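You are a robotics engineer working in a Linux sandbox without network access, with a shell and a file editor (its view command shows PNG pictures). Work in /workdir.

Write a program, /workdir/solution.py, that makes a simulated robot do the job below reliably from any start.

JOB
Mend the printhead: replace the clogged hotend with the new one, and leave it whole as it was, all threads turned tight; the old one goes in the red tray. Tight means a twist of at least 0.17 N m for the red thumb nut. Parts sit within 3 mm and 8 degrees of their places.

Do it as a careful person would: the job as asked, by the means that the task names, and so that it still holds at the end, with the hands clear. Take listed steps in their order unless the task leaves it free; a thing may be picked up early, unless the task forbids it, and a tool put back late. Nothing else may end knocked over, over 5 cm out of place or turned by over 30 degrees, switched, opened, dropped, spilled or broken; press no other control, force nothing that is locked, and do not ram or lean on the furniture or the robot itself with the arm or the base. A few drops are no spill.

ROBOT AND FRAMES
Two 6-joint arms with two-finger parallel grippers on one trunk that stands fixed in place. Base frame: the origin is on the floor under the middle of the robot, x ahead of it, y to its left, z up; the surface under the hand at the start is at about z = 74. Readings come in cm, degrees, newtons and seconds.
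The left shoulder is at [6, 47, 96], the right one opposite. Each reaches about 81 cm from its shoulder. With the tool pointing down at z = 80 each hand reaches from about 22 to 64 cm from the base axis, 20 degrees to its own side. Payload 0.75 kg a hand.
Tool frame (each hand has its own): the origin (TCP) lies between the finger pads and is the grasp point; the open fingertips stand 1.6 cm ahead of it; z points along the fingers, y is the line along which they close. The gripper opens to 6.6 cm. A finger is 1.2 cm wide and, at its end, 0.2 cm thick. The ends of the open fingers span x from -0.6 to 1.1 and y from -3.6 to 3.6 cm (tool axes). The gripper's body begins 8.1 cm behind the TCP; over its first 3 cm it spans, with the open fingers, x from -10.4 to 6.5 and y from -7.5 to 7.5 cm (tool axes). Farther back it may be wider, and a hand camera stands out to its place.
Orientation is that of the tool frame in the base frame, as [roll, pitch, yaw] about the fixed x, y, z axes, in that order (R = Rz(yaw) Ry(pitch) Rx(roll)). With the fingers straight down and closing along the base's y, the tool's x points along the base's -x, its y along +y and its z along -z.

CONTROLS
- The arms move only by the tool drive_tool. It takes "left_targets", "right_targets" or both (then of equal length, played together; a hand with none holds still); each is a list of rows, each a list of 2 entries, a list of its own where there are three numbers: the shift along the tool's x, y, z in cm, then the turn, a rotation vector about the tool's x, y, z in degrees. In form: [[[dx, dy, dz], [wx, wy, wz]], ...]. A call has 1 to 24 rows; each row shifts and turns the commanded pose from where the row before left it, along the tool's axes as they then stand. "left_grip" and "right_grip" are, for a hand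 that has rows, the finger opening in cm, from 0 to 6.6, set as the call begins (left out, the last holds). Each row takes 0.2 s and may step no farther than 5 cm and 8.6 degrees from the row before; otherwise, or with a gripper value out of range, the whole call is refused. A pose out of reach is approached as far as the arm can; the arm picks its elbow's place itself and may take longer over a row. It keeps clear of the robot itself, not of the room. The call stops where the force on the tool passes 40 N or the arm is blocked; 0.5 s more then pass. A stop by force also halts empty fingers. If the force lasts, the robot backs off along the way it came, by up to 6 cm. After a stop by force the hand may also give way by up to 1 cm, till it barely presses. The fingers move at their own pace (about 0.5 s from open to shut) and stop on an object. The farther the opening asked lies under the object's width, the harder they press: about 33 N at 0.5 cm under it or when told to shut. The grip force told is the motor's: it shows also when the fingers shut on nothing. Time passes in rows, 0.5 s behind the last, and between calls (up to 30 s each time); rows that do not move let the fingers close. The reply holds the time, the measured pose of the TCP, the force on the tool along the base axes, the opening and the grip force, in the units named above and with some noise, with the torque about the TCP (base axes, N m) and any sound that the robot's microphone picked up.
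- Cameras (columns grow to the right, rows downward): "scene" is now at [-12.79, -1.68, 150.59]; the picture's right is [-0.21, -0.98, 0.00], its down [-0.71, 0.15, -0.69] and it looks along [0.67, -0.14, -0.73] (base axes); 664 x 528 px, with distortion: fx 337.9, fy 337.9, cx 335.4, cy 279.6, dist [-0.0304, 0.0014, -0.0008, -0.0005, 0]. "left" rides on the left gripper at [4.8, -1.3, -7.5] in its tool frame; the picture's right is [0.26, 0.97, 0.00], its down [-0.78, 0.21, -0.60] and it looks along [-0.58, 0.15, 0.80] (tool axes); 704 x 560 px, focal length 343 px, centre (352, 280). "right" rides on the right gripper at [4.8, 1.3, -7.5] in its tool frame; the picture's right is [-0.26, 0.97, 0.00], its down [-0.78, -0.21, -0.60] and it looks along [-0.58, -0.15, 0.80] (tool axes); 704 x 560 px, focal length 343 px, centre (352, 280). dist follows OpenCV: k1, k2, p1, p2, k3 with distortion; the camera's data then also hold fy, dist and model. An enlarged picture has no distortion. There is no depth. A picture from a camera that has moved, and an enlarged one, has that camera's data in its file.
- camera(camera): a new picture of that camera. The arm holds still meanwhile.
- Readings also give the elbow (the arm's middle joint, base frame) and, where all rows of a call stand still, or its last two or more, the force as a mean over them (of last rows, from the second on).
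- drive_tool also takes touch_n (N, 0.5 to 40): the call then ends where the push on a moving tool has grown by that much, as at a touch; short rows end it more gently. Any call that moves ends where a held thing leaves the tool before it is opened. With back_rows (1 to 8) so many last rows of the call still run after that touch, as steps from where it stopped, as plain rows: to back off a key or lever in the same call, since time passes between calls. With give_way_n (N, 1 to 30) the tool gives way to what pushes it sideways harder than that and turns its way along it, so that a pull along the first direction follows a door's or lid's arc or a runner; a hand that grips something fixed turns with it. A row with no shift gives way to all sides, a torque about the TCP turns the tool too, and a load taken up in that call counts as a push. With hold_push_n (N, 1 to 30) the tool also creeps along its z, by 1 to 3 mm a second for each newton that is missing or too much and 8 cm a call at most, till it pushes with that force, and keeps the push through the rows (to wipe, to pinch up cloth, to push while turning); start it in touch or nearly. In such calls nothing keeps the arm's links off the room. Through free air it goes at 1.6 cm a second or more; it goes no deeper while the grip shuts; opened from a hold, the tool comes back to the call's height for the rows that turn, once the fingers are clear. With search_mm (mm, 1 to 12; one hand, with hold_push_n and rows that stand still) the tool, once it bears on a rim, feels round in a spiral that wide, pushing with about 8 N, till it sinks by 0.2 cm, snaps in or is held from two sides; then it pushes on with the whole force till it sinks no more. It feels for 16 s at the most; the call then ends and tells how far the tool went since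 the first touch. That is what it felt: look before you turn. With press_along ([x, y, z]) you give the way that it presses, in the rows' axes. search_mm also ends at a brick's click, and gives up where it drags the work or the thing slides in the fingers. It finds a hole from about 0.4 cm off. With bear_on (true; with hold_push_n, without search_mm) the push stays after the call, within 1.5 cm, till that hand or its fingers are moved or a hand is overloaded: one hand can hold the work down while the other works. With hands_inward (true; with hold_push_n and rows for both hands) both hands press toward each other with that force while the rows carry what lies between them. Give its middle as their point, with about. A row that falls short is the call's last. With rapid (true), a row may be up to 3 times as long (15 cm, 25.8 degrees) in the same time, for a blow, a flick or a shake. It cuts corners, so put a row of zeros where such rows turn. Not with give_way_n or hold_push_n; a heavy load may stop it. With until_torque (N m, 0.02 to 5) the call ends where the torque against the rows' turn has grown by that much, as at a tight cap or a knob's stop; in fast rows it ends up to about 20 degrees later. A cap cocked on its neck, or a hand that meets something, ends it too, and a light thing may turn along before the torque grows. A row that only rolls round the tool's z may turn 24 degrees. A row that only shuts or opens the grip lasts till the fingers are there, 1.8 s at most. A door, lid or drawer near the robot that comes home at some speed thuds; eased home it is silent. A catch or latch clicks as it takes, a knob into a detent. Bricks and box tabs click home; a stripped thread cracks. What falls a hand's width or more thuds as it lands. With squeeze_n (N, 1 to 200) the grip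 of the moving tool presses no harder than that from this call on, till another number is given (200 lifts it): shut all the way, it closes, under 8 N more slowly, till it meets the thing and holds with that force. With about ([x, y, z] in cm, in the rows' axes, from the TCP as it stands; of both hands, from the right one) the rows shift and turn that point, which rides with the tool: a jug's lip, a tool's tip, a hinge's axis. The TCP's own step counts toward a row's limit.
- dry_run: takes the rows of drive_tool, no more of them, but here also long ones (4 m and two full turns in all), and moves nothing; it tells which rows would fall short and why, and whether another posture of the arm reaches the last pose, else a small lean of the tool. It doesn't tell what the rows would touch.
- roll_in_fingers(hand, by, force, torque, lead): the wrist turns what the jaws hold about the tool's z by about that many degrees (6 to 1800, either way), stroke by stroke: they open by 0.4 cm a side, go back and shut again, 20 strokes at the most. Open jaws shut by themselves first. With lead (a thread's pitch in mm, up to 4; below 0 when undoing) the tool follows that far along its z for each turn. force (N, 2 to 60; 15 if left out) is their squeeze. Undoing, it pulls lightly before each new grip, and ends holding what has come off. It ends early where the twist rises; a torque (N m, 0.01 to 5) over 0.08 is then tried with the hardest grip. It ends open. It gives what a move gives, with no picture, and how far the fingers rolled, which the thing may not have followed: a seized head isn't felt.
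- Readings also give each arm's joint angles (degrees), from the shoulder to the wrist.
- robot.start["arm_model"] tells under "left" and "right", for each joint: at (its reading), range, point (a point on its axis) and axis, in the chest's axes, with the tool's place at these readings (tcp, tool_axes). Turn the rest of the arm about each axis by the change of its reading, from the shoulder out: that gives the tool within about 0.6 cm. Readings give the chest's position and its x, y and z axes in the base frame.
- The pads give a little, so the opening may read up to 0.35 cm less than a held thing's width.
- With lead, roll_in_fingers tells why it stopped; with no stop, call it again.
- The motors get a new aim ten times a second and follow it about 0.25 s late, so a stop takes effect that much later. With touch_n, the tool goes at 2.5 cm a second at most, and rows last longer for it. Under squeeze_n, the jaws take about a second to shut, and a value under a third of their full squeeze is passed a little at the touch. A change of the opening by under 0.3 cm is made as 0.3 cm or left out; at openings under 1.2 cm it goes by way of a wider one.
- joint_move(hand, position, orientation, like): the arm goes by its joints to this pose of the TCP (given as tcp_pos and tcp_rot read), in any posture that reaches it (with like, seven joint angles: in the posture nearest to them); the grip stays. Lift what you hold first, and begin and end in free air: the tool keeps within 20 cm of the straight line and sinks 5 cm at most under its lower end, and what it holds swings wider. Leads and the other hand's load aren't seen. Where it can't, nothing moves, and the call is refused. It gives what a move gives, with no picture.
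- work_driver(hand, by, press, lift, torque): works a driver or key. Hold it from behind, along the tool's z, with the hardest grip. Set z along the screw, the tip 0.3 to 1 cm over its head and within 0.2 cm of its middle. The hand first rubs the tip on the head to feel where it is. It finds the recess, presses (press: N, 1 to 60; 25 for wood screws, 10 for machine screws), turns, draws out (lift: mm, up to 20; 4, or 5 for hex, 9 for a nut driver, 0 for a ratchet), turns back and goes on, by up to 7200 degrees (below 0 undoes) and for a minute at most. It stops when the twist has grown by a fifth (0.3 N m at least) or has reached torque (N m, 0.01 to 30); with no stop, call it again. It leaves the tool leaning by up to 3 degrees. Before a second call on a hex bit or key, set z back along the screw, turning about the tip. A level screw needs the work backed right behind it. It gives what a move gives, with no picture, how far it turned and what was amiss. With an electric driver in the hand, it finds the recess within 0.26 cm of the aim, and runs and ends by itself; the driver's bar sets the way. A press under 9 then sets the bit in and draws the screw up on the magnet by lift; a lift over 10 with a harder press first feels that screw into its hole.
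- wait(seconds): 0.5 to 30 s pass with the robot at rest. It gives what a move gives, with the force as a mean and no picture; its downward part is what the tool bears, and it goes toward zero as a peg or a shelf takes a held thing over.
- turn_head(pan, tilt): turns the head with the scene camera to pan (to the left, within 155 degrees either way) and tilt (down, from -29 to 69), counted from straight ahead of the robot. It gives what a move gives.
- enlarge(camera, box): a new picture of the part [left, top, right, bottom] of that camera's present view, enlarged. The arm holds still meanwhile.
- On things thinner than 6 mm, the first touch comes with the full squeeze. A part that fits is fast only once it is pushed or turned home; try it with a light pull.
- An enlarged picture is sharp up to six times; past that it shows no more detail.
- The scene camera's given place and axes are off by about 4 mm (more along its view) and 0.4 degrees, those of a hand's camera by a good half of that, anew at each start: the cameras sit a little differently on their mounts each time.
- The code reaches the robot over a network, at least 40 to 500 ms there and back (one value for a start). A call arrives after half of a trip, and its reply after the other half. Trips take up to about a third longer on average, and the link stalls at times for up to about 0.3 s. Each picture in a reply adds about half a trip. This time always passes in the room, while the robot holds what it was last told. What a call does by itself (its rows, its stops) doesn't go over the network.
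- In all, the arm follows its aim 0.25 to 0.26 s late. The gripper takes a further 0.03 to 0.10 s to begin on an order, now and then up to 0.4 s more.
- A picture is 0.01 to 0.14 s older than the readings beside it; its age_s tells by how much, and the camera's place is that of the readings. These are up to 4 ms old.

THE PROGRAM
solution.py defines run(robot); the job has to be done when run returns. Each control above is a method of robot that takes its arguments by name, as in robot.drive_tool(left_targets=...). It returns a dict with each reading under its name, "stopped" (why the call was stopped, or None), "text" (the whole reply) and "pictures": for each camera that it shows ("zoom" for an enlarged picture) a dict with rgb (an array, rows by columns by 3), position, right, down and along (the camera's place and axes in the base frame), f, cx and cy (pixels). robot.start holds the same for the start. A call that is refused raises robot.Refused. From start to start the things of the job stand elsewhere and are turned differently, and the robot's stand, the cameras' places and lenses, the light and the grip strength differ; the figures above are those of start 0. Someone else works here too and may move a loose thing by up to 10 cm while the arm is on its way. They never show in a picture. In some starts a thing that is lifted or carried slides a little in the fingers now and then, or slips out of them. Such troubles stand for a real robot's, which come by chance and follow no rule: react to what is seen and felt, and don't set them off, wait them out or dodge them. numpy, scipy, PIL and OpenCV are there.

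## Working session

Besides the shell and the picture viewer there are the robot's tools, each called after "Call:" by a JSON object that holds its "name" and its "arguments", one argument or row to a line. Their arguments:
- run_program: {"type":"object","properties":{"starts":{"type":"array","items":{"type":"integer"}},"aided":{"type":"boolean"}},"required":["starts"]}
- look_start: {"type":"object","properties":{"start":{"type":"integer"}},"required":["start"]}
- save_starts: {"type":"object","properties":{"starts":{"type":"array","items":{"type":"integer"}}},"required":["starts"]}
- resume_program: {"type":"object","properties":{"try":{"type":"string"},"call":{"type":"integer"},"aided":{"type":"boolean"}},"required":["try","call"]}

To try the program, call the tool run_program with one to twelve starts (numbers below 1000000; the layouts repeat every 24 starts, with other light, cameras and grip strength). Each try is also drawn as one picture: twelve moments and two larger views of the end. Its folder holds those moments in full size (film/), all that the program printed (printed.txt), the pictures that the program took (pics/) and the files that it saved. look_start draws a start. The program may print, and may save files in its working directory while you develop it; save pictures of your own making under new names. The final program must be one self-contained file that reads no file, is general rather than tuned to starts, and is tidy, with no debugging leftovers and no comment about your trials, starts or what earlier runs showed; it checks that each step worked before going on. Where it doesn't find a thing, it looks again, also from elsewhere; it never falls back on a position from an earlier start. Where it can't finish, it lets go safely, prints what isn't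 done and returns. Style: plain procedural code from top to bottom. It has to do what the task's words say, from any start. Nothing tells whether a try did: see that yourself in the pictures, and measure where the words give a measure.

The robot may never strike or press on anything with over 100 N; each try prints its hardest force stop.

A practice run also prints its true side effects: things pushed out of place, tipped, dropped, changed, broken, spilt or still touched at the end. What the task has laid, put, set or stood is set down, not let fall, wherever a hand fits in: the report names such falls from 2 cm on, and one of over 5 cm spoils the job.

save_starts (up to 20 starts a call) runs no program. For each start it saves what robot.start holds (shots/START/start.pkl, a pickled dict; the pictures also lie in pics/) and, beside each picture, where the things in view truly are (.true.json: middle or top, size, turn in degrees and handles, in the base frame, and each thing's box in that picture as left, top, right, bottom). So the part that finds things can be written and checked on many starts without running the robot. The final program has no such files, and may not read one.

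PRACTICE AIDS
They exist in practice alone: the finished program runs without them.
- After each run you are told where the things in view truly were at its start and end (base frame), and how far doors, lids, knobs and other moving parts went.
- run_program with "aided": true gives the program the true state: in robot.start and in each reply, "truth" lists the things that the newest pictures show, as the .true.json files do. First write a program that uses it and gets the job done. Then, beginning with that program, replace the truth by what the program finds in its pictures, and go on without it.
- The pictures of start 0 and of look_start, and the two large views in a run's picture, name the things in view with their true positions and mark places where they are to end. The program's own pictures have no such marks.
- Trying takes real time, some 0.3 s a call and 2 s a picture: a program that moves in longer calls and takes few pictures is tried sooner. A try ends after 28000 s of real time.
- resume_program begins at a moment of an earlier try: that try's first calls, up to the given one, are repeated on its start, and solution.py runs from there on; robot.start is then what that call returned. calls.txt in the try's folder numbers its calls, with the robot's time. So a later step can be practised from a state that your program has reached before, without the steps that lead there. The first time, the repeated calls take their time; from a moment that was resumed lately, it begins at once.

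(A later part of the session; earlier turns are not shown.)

```bash
cd /workdir && cat src/g_carry.py src/h_drag.py | grep -v '# dbg$'
```

```text
# ---------------------------------------------------------------- choosing holds and places

GENTLE, HARDEST = 22, 200
GRIPPER_CORNERS = np.r_[gripper_points(3.2)[ConvexHull(gripper_points(3.2)).vertices],
                        corners_of((-10.4, 6.5), (-7.5, 7.5), [-12])]


def strain(hand, poses, most_lean=58, slack=0):
    """How awkward each of some tool poses is; infinite where the arm cannot work so."""
    lean = 180 - tilt(poses)
    costs = np.where(lean < most_lean + 3 * slack, (lean / 12) ** 2, np.inf)
    able = np.flatnonzero(np.isfinite(costs))
    if len(able):
        poses = poses[able]
        x, z = (poses[:, k, :3] @ GRIPPER_CORNERS.T + poses[:, k, 3:] for k in (0, 2))
        lowest = z.min(1) - TABLE_Z
        _, shoulder, elbow, roll, pitch, spin = (joints_for(hand, poses) - offsets(hand)).T
        fine = ((lowest > -0.12 - 0.1 * slack) & ~((x < TRUNK_FRONT - 0.3 * slack) & (z < TRUNK_TOP)).any(1)
                & (shoulder < 66 + slack) & (elbow > 42 - 2 * slack) & (elbow < 150) & (abs(roll) < 100)
                & (abs(pitch - 68) < 52 + slack) & (abs(spin) < 168 + 2 * slack))
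        costs[able] += np.where(fine, (lowest < 0.1) + np.maximum(52 - elbow, 0) / 10 + (spin / 150) ** 2, np.inf)
        for T in world["blocked"]:
            alike = (poses[:, :3, :3] * T[:3, :3]).sum((1, 2)) > 2.9
            costs[able] += 4 * (alike & (np.linalg.norm(poses[:, :3, 3] - T[:3, 3], axis=1) < 8))
    return costs


def meets(points, *but, margin):
    return any(touches(KINDS[name]["model"], apply(inv(place_of(name)), points), margin) for name in standing(*but))


def hits(T, width, *but, margin=0.2):
    """Whether the gripper, opened for some width, would meet anything at pose T."""
    return meets(apply(T, gripper_points(width + 1)), *but, margin=margin)


def table_places(name, rests=(np.eye(4),)):
    """Poses at which a part can be laid on the table, near by or between the arms, and what speaks against each."""
    free, spots = room(name)[::10, ::10], GRID[::10, ::10, :2]
    need = max(KINDS[name]["size"] + 1.6, 4.3)
    reach = np.sort([np.linalg.norm(spots - shoulder[:2], axis=2) for shoulder in SHOULDER.values()], axis=0)
    to_rim = np.minimum(spots - [world["edge"], GRID[0, 0, 1]], GRID[-1, -1, :2] - spots).min(2)
    costs = (np.linalg.norm(spots - place_of(name)[:2, 3], axis=2) / 10 + np.maximum(need + 1 - free, 0) * 1.5
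             + np.maximum(12 - to_rim, 0) * 0.3 + np.maximum(reach[0] - 52, 0) * 0.25
             + np.maximum(KINDS[name]["size"] + 1.5 - world["to_speck"][::10, ::10], 0))
    usable = (free > need - 1) & (reach[0] < 61) & (reach[0] > 28)
    if not usable.any():
        raise GiveUp(f"there is no room for the {name}")
    best = np.union1d(np.argsort(costs[usable])[:70], np.argsort((costs + reach[1] / 2)[usable])[:20])
    lying = np.array([resting(name, turn(z=yaw) @ rest, 0, 0) for rest in rests for yaw in range(0, 360, 30)])
    poses = np.concatenate([shift(*spot) @ lying for spot in spots[usable][best]])
    return poses, np.repeat(costs[usable][best], len(lying))


def tray_places(name):
    """Poses at which the old hotend lies well inside the tray."""
    poses = [resting(name, turn(z=yaw) @ turn(y=roll), x, y, 0.4)
             for x in (-2.5, 0, 2.5) for y in (-1.2, 0, 1.2) for yaw in range(0, 360, 15) for roll in (0, 90, 180, 270)]
    poses = np.array([T for T in poses if (np.abs(apply(T, points_of(HOTEND["model"]))[:, :2]) < [5.2, 3.7]).all()])
    return place_of("tray") @ poses, np.linalg.norm(poses[:, :2, 3], axis=1) / 5


def home_places(name):
    """Poses at which a part is in its place on the printhead."""
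    turns = ([turn(z=yaw) for yaw in range(0, 360, 30)] if name in NUTS
             else [turn()] if name == "cover" else [turn(), turn(y=180)])
    return head_pose() @ HOMES[name] @ np.array(turns), np.zeros(len(turns))


def best_hold(name, goals, costs, most_lean=58):
    """The hand and hold that suit a part both where it lies and at one of its goals, or None."""
    here, choices, options = place_of(name), KINDS[name]["holds"], []
    if KINDS[name] is HOTEND:
        choices = choices + hotend_holds(gap_between(level(here), here)[4])
    lowered = shift(z=TABLE_Z - body_of(name)[:, 2].min()) if things[name]["on"] == "table" else np.eye(4)
    for hand in SIDE:
        first = strain(hand, lowered @ here @ np.array([hold["pose"] for hold in choices]))
        for k in np.flatnonzero(np.isfinite(first)):
            total = first[k] + choices[k]["price"] + costs + strain(hand, goals @ choices[k]["pose"], most_lean)
            options += [(total[j], hand, k, j) for j in np.argsort(total)[:8] if total[j] < np.inf]
    for _, hand, k, j in sorted(options):
        pose, width = choices[k]["pose"], choices[k]["width"]
        if not hits(here @ pose, width, margin=0.12) and not hits(goals[j] @ pose, width, name, margin=0.12):
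            return hand, choices[k]
    return None


def onward_costs(name, stops, goals, costs, most_lean):
    """What it costs to take a part from each of some stops to one of its goals, even if it lies a little askew."""
    best = np.full(len(stops), np.inf)
    goals, costs = goals[np.isfinite(costs)], costs[np.isfinite(costs)]
    for hand in SIDE:
        for hold in KINDS[name]["holds"]:
            last = (costs + strain(hand, goals @ hold["pose"], most_lean)).min(initial=np.inf)
            if last < np.inf:
                best = np.minimum(best, last + hold["price"] + strain(hand, stops @ hold["pose"], slack=-1))
    return best


def plan(name, places, most_lean, visited):
    """The hand and hold for a part, and new spots to lay it down on the way if no hold suits both ends; or None."""
    goals, costs = places(name)
    choice = best_hold(name, goals, costs, most_lean)
    if choice:
        return *choice, None
    stops, prices = table_places(name, KINDS[name]["rests"])
    prices += np.maximum(9 - look_up(room(name), stops[:, :3, 3]), 0) * 0.6
    for spot in visited:
        prices[np.linalg.norm(stops[:, :2, 3] - spot, axis=1) < 3] += 15
    for hop in range(3):
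        goals, costs = stops, prices + onward_costs(name, stops, goals, costs, 58 if hop else most_lean)
        choice = best_hold(name, goals, costs)
        if choice:
            return *choice, (goals, costs)
    return None


def best_goal(hand, name, goals, costs):
    """The goal that suits the way in which a hand holds a part; at the end of the arm's reach it leans a little."""
    way = goals[np.argmin(costs), :2, 3] - SHOULDER[hand][:2]
    for lean in (0, 3, 6):
        leaned = goals.copy()
        leaned[:, :3, :3] = turn(*np.array([way[1], -way[0]]) * lean / norm(way))[:3, :3] @ goals[:, :3, :3]
        tools = leaned @ inv(things[name]["pose"])
        total = costs + np.minimum(strain(hand, tools), strain(hand, tools, slack=3) + 3)
        total += np.abs(joints_for(hand, tools) - world[hand]["read"])[:, 5] / 150
        for j in np.argsort(total)[:min(np.isfinite(total).sum(), 100)]:
            if not hits(tools[j], world[hand]["width"], margin=-0.1):
                return leaned[j]
    raise Mishap(f"the {name} cannot be put in place as it is held")


# ---------------------------------------------------------------- carrying

def with_printhead(name):
    return ("printhead", name) if things[name]["on"] == "printhead" and name != "printhead" else (name,)


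def rise(hand, by, speed=1.0):
    move(hand, leaned_in(hand, shift(z=by) @ tool(hand)), speed=speed)


def check_grip(hand, name):
    if abs(world[hand]["gap"] - world[hand]["width"]) > 0.45:
        raise Mishap(f"the fingers missed the {name}")


def hover(hand, name, hold):
    """Look at a thing from behind a hold; tells whether it lies as was thought."""
    use(hand)
    planned = place_of(name)
    travel(hand, planned @ hold["pose"] @ shift(z=-6))
    see(hand, *with_printhead(name))
    step = gap_between(planned, place_of(name))
    return norm(step[:3]) < 1 and norm(step[3:]) < 7


def take_hold(hand, name, hold):
    """Bring the open fingers round a thing and close them."""
    world[hand]["width"] = hold["width"]
    move(hand, place_of(name) @ hold["pose"] @ shift(z=-3), grip=hold["width"] + 1)
    see(hand, *with_printhead(name))
    settle(hand, place_of(name) @ hold["pose"] @ shift(z=-2.2), within=0.2)
    settle(hand, place_of(name) @ hold["pose"], within=0.08, tries=4, speed=0.7)
    ease_off(hand)
    grip(hand, 0, squeeze_n=HARDEST if KINDS[name] is HOTEND else GENTLE)
    check_grip(hand, name)


def pick_up(hand, name, hold):
    take_hold(hand, name, hold)
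    note(name, place_of(name), hand)
    start = tool(hand)
    move(hand, shift(z=1.0) @ start, speed=0.5, free=False)
    move(hand, shift(z=3.2) @ start, speed=0.7)
    see(hand, name)


def release(hand):
    """Open the fingers and draw them back."""
    grip(hand, min(max(world[hand]["width"] + 1, world[hand]["gap"]), 6.6))
    move(hand, leaned_in(hand, tool(hand) @ shift(z=-3.5)), speed=1.0)


def let_go(hand, name, on):
    note(name, place_of(name), on)
    release(hand)


def set_down(hand, name, goals, costs):
    """Lay a held part on the table or in the tray."""
    goal = best_goal(hand, name, goals, costs)
    travel(hand, shift(z=3.2) @ goal @ inv(things[name]["pose"]))
    held = things[name]["pose"]
    seen = measure(look(hand, body_of(name), 0.9), name)
    if norm(gap_between(held, things[name]["pose"])[3:]) > 8:
        goal = best_goal(hand, name, goals, costs)
        travel(hand, shift(z=3.2) @ goal @ inv(things[name]["pose"]))
    target = goal @ inv(things[name]["pose"])
    move(hand, shift(z=1.4) @ target, speed=1.0, free=seen)
    for height in (0.3, -0.05, -0.4):
        move(hand, shift(z=height) @ target, speed=0.45, free=False)
        if tool(hand)[2, 3] > target[2, 3] + height + 0.45:
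            break
    if seen and tool(hand)[2, 3] > target[2, 3] + 1.2:
        cv2.circle(world["clutter"].view(np.uint8), cells_of(goal[:3, 3])[::-1].tolist(), int(5 / CELL), 1, -1)
        raise Mishap(f"something lies under the {name}")
    let_go(hand, name, "table")
    see(hand, name)


def neighbours(name):
    """The things on the table that stand close to a part, the nearest first."""
    gaps = {other: cdist(body_of(name)[:, :2], body_of(other)[:, :2]).min()
            for other in standing(name, *on_printhead())}
    return sorted((other for other in gaps if gaps[other] < 4), key=gaps.get)


def push_out(name):
    """Push a part that no hold fits into the open with the shut fingers; tells whether there was a way to."""
    middle, body, free, options = place_of(name)[:3, 3], body_of(name), room(name), []
    starts = np.array([shift(*step) @ turn(x=lean) @ turn(z=spin) @ STRAIGHT_DOWN @ shift(-0.35, 0, -1.72)
                       for step in corners_of((-0.7, -1.4), (0, -0.6, 0.6), (-0.4, 0.2))
                       for lean in (0, -20, 20) for spin in (0, 90, 180, 270)])
    for angle in range(0, 360, 15):
        way = turn(z=angle)[:3, 0]
        rooms = np.minimum(look_up(free, middle + np.outer(range(3, 12), way)), 4.5)
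        far = 4 + rooms.argmax()
        jams = sum(meets(body + way * step + [0, 0, 0.45], name, margin=-0.05) for step in (0.5, *range(1, far)))
        poses = shift(*middle + way * ((body - middle) @ way).min()) @ turn(z=angle) @ starts
        for hand in SIDE:
            costs = 0.3 * (far + strain(hand, poses) + strain(hand, shift(*way * far) @ poses, slack=2))
            costs += 5 * jams + 4.5 - rooms.max() + np.linalg.norm(starts[:, :3, 3] - starts[0, :3, 3], axis=1)
            options += [(cost, hand, T, way * far) for cost, T in zip(costs, poses) if cost < 25]
    for _, hand, T, push in sorted(options, key=lambda option: option[0]):
        if not hits(T, -1) and not any(hits(shift(*step) @ T, -1, name) for step in np.linspace(0, push, 12)):
            if hover(hand, name, {"pose": inv(place_of(name)) @ T}):
                move(hand, T @ shift(z=-3), grip=0, squeeze_n=GENTLE)
                settle(hand, T @ shift(z=-2), within=0.15, tries=4)
                for target in (T, shift(*push) @ T):
                    move(hand, target, speed=0.5, free=False)
                world["blocked"].append(T)
                ease_off(hand)
                rise(hand, 4)
                lose(name)
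            return True
    return False


def fetch(name, places, most_lean=58, may_clear=True):
    """Pick a part up with a hold that suits one of its places, moving aside what is in the way; returns the hand."""
    visited = []
    for _ in range(10):
        make_sure_of(name)
        for other in neighbours(name):
            make_sure_of(other)
        choice = plan(name, places, most_lean, visited)
        if not choice:
            loose = [other for other in neighbours(name) if may_clear and "holds" in KINDS[other]]
            if loose:
                set_down(fetch(loose[0], table_places, may_clear=False), loose[0], *table_places(loose[0]))
            elif not push_out(name):
                lose(name)
                raise Mishap(f"no hand can take the {name} to its place")
            continue
        hand, hold, stop = choice
        if hover(hand, name, hold):
            visited.append(place_of(name)[:2, 3])
            pick_up(hand, name, hold)
            if stop is None:
                return hand
            set_down(hand, name, *stop)
    raise Mishap(f"the {name} could not be taken the right way")


def miss_of(name):
    """The step from a part's place on the printhead to where it is, without turns that make no difference."""
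    step = min((gap_between(goal, place_of(name)) for goal in home_places(name)[0]), key=lambda step: norm(step[3:]))
    off = apply(inv(head_pose() @ HOMES[name]), place_of(name)[:3, 3])
    return np.r_[off, step[3:5], 0 if name in NUTS else step[5]]


def seated(name):
    miss = miss_of(name)
    return name in standing() and norm(miss[:3]) < 0.24 and norm(miss[3:]) < 6.5


def line_up(hand, name, target_for, height):
    """Hold a part at some height over its place, and correct by sight till it is right above it."""
    for _ in range(3):
        settle(hand, shift(z=height) @ target_for(), speed=1.0)
        see(hand, "printhead", name)
        if off_by(hand, shift(z=height) @ target_for()) < 0.1:
            break


def lower_onto(hand, target):
    """Steer down to a pose in short steps, which press only lightly where they are held up."""
    lead, held_up = np.zeros(2), 0
    while held_up < 6:
        height = tool(hand)[2, 3] - target[2, 3]
        feel = 0.12 * (held_up > 1) * (-1) ** held_up * head_pose()[:2, 1]
        move(hand, shift(*lead + feel, max(height - 0.5, -0.4)) @ target, speed=0.3, free=False)
        if height < 0.25:
            break
        lead = np.clip(lead + 0.5 * ((target - tool(hand))[:2, 3] + feel), -0.3, 0.3)
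        held_up += tool(hand)[2, 3] - target[2, 3] > height - 0.15


def mount(name):
    """Put the new hotend or the cover in its place."""
    make_sure_of("printhead")
    make_sure_of(name)
    if seated(name):
        return
    hand = fetch(name, home_places)

    def target():
        return best_goal(hand, name, *home_places(name)) @ inv(things[name]["pose"])

    travel(hand, shift(z=5.5) @ target())
    see(hand, "printhead", name)
    for _ in range(4):
        line_up(hand, name, target, 2.0 if name == "cover" else 1.6)
        lower_onto(hand, target())
        see(hand, "printhead", name)
        if norm(miss_of(name)[:3]) < 0.3:
            break
        move(hand, shift(z=2.0) @ tool(hand), speed=0.5, free=False)
    else:
        raise Mishap(f"the {name} does not go into its place")
    let_go(hand, name, "printhead")
    see(hand, "printhead", name)
    if not seated(name):
        raise Mishap(f"the {name} does not sit right")


def lay_aside(name):
    """Take a part off the printhead and stand it on the table."""
    make_sure_of(name)
    if things[name]["on"] != "table":
        set_down(fetch(name, table_places), name, *table_places(name))


def scrap(name):
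    """Lay the old hotend in the tray."""
    for thing in ("tray", name):
        if things[thing]["lost"]:
            find(thing)
    if in_tray(body_of(name)):
        return
    make_sure_of("tray")
    make_sure_of(name)
    if in_tray(place_of(name)[:3, 3]) and not best_hold(name, *tray_places(name)):
        print(f"The {name} lies in the tray but leans on its rim, where the fingers do not get round it.")
        return
    hand = fetch(name, tray_places)
    travel(hand, shift(z=7) @ best_goal(hand, name, *tray_places(name)) @ inv(things[name]["pose"]))
    see(hand, "tray", name)
    set_down(hand, name, *tray_places(name))
    if not in_tray(body_of(name)):
        raise Mishap(f"the {name} is not inside the tray")


# ---------------------------------------------------------------- dragging the printhead

UPRIGHT_REACH = 57.3
FOOTPRINT = np.concatenate([corners_of(np.linspace(-6.5, 6.5, 14), (-5.8, 5.8), [0]),
                            corners_of((-6.5, 6.5), np.linspace(-5.8, 5.8, 12), [0])])


def handles():
    """Holds by which the printhead can be dragged: the cover's body, its fan or, with the cover off, a stud's post."""
    if seated("cover"):
        return [dict(hold, pose=HOMES["cover"] @ hold["pose"]) for hold in COVER["holds"] if hold["width"] > 2]
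    return [hold for x, y in STUDS for hold in holds((x, y, 3.8), 1.55, range(0, 360, 30), most_lean=32)]


def drag(goals, costs):
    """Slide the printhead to the best of some poses that it has a clear way to; tells whether there was one."""
    start, free = head_pose(), room("printhead", *on_printhead())

    def clearance(T):
        return look_up(free, np.linspace(apply(start, FOOTPRINT), apply(T, FOOTPRINT), 12)).min()

    costs = costs + 4 * np.maximum(min(clearance(start), 1.5) - np.array([clearance(T) for T in goals]), 0)
    options = []
    for hand in SIDE:
        for hold in handles():
            first = strain(hand, (start @ hold["pose"])[None], 35, slack=1)[0]
            if first < np.inf and not hits(start @ hold["pose"], hold["width"]):
                total = costs + 0.2 * (first + strain(hand, goals @ hold["pose"], 35, slack=1))
                options.append((total.min(), hand, hold, goals[total.argmin()]))
    cost, hand, hold, goal = min(options, key=lambda option: option[0], default=[np.inf] * 4)
    if cost == np.inf:
        return False
    if not hover(hand, "printhead", hold):
        return True
    take_hold(hand, "printhead", hold)
    start = head_pose()
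    grasp = inv(start) @ tool(hand)
    lag = np.zeros(2)
    for _ in range(3):
        move(hand, shift(*lag) @ goal @ grasp, speed=0.5, free=False)
        short = (goal @ grasp - tool(hand))[:2, 3]
        lag = np.clip(lag + 0.8 * short, -2.5, 2.5)
        if norm(short) < 0.6:
            break
    reached = tool(hand) @ inv(grasp)
    world["guess"][12:] = *reached[:2, 3], heading(reached[:3, 0])
    world["dragged"] = world["dragged"] @ inv(start) @ head_pose()
    doubt_head()
    ease_off(hand)
    release(hand)
    see(hand, "printhead")
    return True


def beyond_reach(T):
    """How far the studs of a printhead at pose T lie beyond where a hand can work from straight above."""
    studs = apply(T, [(x, y, 0) for x, y in STUDS])
    return max(norm((stud - SHOULDER[nearest_hand(stud)])[:2]) for stud in studs) - UPRIGHT_REACH


def bring_in_reach():
    make_sure_of("printhead")
    for _ in range(4):
        if beyond_reach(head_pose()) < 0:
            return
        steps = [step for step in corners_of(np.arange(-12, 3), np.arange(-12, 13), [0])
                 if beyond_reach(shift(*step) @ head_pose()) < -1]
        goals = np.array([shift(*step) @ head_pose() for step in steps])
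        if not steps or not drag(goals, np.linalg.norm(steps, axis=1) / 2):
            break
    if beyond_reach(head_pose()) > 1:
        raise GiveUp("the printhead cannot be brought within reach")


def put_back():
    """Undo the dragging, as far as a hand reaches."""
    make_sure_of("printhead")
    for _ in range(3):
        step = gap_between(world["dragged"], np.eye(4))
        if norm(step[:3]) > 2.3 or abs(step[5]) > 12:
            parts = np.linspace(1, 0.3, 15)
            drag(np.array([nudge(head_pose(), step * part) for part in parts]), (1 - parts) * norm(step[:3]) * 2)
    if norm(world["dragged"][:3, 3]) > 4:
        raise Mishap("the printhead does not go back to where it stood")
```

```bash
cd /workdir && cat src/i_nuts.py src/j_job.py | grep -v '# dbg$'
```

```text
# ---------------------------------------------------------------- the nuts

STROKE = 163
NUT_WIDTH = 2.25
NUT_HOLD = shift(z=1.82) @ STRAIGHT_DOWN
PER_STROKE = 2 * STROKE / 360 * THREAD_PITCH
TIGHT, TWIST_PER_DEGREE = 0.27, 0.011


def on_stud(hand, name, height, spin):
    """The tool's pose for a nut that stands at some height over its seat."""
    return with_spin(hand, head_pose() @ HOMES[name] @ shift(z=height) @ NUT_HOLD, spin)


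def sits_on_stud(name):
    miss = miss_of(name)
    return norm(miss[:2]) < 0.3 and abs(miss[2]) < THREAD_LENGTH + 0.3 and norm(miss[3:]) < 8


def come_over_nut(name, way):
    """Bring a hand over a nut on its stud, wound up for a stroke that does it up (way 1) or undoes it (-1)."""
    hand = nearest_hand(place_of(name)[:3, 3])
    first = way * STROKE * SIDE[hand]
    use(hand)
    travel(hand, on_stud(hand, name, 4.5, world[hand]["read"][5]))
    spin_to(hand, first, grip=NUT_WIDTH + 1)
    see(hand, "printhead", name)
    if beyond_reach(head_pose()) > 1:
        raise Mishap("the printhead is out of reach")
    settle(hand, on_stud(hand, name, miss_of(name)[2] + 2, first), within=0.2)
    world[hand]["width"] = NUT_WIDTH
    return hand


def wind_up(hand, name, spin):
    """Let go of a nut, roll the wrist back and bring the fingers round it anew; returns its height over its seat."""
    if abs(world[hand]["read"][5] - spin) > 5 or world[hand]["gap"] < NUT_WIDTH + 0.4:
        move(hand, shift(z=1.7) @ tool(hand), speed=1.0, wait=True, grip=NUT_WIDTH + 1)
        spin_to(hand, spin)
    see(hand, "printhead", name)
    if not sits_on_stud(name):
        raise Mishap(f"the {name} is not on its stud")
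    settle(hand, on_stud(hand, name, miss_of(name)[2] + 1.6, spin), within=0.25, tries=4)
    settle(hand, on_stud(hand, name, miss_of(name)[2], spin), within=0.1, tries=4, speed=0.7)
    return miss_of(name)[2]


def clear_of_stud(hand, name):
    """Whether a picture shows a held nut above its thread; if it were still on, the printhead would hang from it."""
    pic = look(hand, body_of("printhead"), 0.9)
    T, share, _ = fit_thing(pic, "printhead", inv(eye(hand)) @ head_pose(), 1.0)
    height = (inv(world[hand]["mount"] @ T @ HOMES[name]) @ things[name]["pose"])[2, 3]
    return share > 0.5 and height > THREAD_LENGTH + 0.25


def comes_off(hand, name):
    """Pull lightly at a gripped nut; if it stays, it is left to its thread."""
    start = tool(hand)
    note(name, place_of(name), hand)
    for pull in (0.9, 1.5):
        move(hand, shift(z=pull) @ start, speed=0.4, free=False)
        risen = tool(hand)[2, 3] - start[2, 3]
        if risen > 0.6 and clear_of_stud(hand, name):
            return True
        if risen < 0.12:
            break
    move(hand, shift(z=-0.1) @ start, speed=0.5, free=False)
    ease_off(hand)
    note(name, place_of(name), "printhead")
    return False


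def unscrew(name):
    """Take a nut off its stud and stand it on the table."""
    bring_in_reach()
    make_sure_of(name)
    if not sits_on_stud(name):
        return lay_aside(name)
    hand = come_over_nut(name, -1)
    last, height = STROKE * SIDE[hand], 0.0
    for _ in range(12):
        height = max(height, wind_up(hand, name, -last) - 0.1) + PER_STROKE
        spin_to(hand, last, grip=0, squeeze_n=HARDEST)
        check_grip(hand, name)
        if height > THREAD_LENGTH - 0.03 and comes_off(hand, name):
            break
    else:
        raise Mishap(f"the {name} does not come off")
    rise(hand, 1.5, speed=0.7)
    set_down(hand, name, *table_places(name))


def start_nut(name):
    """Set a nut on its stud and turn it till the thread has caught; returns the hand."""
    hand = fetch(name, home_places, most_lean=3)
    first = STROKE * SIDE[hand]

    def offset():
        return apply(things[name]["pose"], [0, 0, -1.15]) - apply(inv(NUT_HOLD), [0, 0, -1.15])

    def target():
        if norm(offset()[:2]) > 0.25 or abs(offset()[2]) > 0.5 or tilt(things[name]["pose"]) < 174:
            raise Mishap(f"the {name} has shifted in the fingers")
        return on_stud(hand, name, THREAD_LENGTH, first) @ shift(*-offset())

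    travel(hand, on_stud(hand, name, 3.2, world[hand]["read"][5]))
    for _ in range(4):
        spin_to(hand, first)
        see(hand, "printhead", name)
        line_up(hand, name, target, 0.7)
        move(hand, shift(z=-0.45) @ target(), speed=0.3, free=False)
        spin_to(hand, -first, until_torque=0.12)
        if not comes_off(hand, name):
            return hand
    raise Mishap(f"the {name} does not catch its thread")


def turn_till_tight(hand, last, idle):
    """Turn a nut on in short steps up to the stroke's end, watching the twist; tells whether it came tight.

    idle gathers the twists felt so far, most of which show only the wrist's own friction.
    """
    twists, loaded = [TIGHT - 0.05], 0
    while abs(last - world[hand]["read"][5]) > 4:
        step = min(np.clip((TIGHT + 0.04 - twists[-1]) / TWIST_PER_DEGREE, 5, 23), abs(last - world[hand]["read"][5]))
        spin_to(hand, world[hand]["read"][5] + np.sign(last) * step)
        idle.append(world[hand]["twist"])
        twists.append(idle[-1] - np.clip(np.median(idle), 0, 0.1))
        loaded = loaded + 1 if twists[-1] > 0.13 else 0
        if twists[-1] > TIGHT or loaded > 3:
            return twists[-1] > TIGHT or np.mean(twists[-3:]) > 0.21
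    return False


def screw_on(name):
    """Put a nut on its stud and turn it tight."""
    bring_in_reach()
    make_sure_of(name)
    if sits_on_stud(name):
        hand, height = come_over_nut(name, 1), miss_of(name)[2]
    else:
        hand, height = start_nut(name), THREAD_LENGTH - PER_STROKE
    first, idle = STROKE * SIDE[hand], [0.0]
    for _ in range(12):
        height += 0.3 * (wind_up(hand, name, first) - height)
        if height > PER_STROKE + 0.09:
            spin_to(hand, -first, grip=0, squeeze_n=HARDEST, until_torque=0.12)
            idle.append(world[hand]["twist"])
        else:
            grip(hand, 0, squeeze_n=HARDEST)
        check_grip(hand, name)
        if turn_till_tight(hand, -first, idle):
            break
        height -= PER_STROKE
    else:
        raise Mishap(f"the {name} does not come tight")
    release(hand)
    see(hand, "printhead", name)
    if min(height, miss_of(name)[2]) > 0.25:
        unscrew(name)
        raise Mishap(f"the {name} jammed before it was home")


# ---------------------------------------------------------------- the job

def get_ready(hand):
    park(hand)
    grip(hand, 6.6)
    calibrate_mount(hand)
    if things["printhead"]["lost"]:
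        find("printhead")
    calibrate(hand)


def survey():
    """Match the head camera to the hands, and find the other things and the free room on the table."""
    pic = overview(5, 52)
    place = locate(pic, "printhead", None)
    if place is not None and norm((head_pose() - place)[:2, 3]) < 6:
        error = shift(*(head_pose() - place)[:2, 3])
        pic["pose"], world["head_camera_error"] = error @ pic["pose"], error @ world["head_camera_error"]
    wanted = [name for name in ("printhead", "tray", "new hotend") if things[name]["lost"]]
    for name in [name for name in wanted if not search(pic, name)]:
        find(name)
    map_table(pic)


def check_tray():
    """Look once more whether the old hotend lies in the tray."""
    lose("tray")
    lose("old hotend")
    scrap("old hotend")


def free_hands():
    """Put down what is held, or leave it where it sits on the printhead, and draw the hands up."""
    for hand in SIDE:
        name = held_by(hand)
        if name and (sits_on_stud(name) if name in NUTS else norm(miss_of(name)[:3]) < 0.4):
            let_go(hand, name, "printhead")
        elif name:
            move(hand, leaned_in(hand, shift(z=2) @ tool(hand)), speed=0.7, free=False)
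            goals, costs = table_places(name, KINDS[name]["rests"])
            anyhow, prices = table_places(name, [STRAIGHT_DOWN @ moved_to(things[name]["pose"], 0)])
            set_down(hand, name, np.r_[goals, anyhow], np.r_[costs, prices + 8])
        elif tool(hand)[2, 3] < TABLE_Z + 12:
            ease_off(hand)
            release(hand)


def persist(step, *arguments):
    """Do a step, and after a mishap begin it anew from how things then stand."""
    for attempt in range(8):
        try:
            if attempt:
                free_hands()
                take_stock()
            return step(*arguments)
        except (Mishap, world["robot"].Refused) as mishap:
            print(f"Trying again: {mishap}.")
    raise GiveUp("it went wrong too often")


STEPS = [("get the right hand ready", get_ready, "right"), ("get the left hand ready", get_ready, "left"),
         ("find the things", survey),
         ("take off the first nut", unscrew, NUTS[0]), ("take off the second nut", unscrew, NUTS[1]),
         ("take off the cover", lay_aside, "cover"), ("put the old hotend in the tray", scrap, "old hotend"),
         ("fit the new hotend", mount, "new hotend"), ("fit the cover", mount, "cover"),
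         ("tighten the first nut", screw_on, NUTS[0]), ("tighten the second nut", screw_on, NUTS[1]),
         ("put the printhead back", put_back), ("check the tray", check_tray)]


def run(robot):
    begin(robot)
    for done, (_, step, *arguments) in enumerate(STEPS):
        try:
            persist(step, *arguments)
        except GiveUp as trouble:
            print(f"Stopped: {trouble}. Not done: {', '.join(words for words, *_ in STEPS[done:])}.")
            break
    else:
        print("The printhead is mended.")
    try:
        persist(free_hands)
        for hand in SIDE:
            persist(park, hand)
    except GiveUp as trouble:
        print(f"The hands could not be drawn clear: {trouble}.")
```

```bash
cd /workdir && cp solution.py old/final_2.py && cp -r src old/src_038; grep -n "dbg\|truth\|open(" solution.py | head
```

```text
(no output)
```

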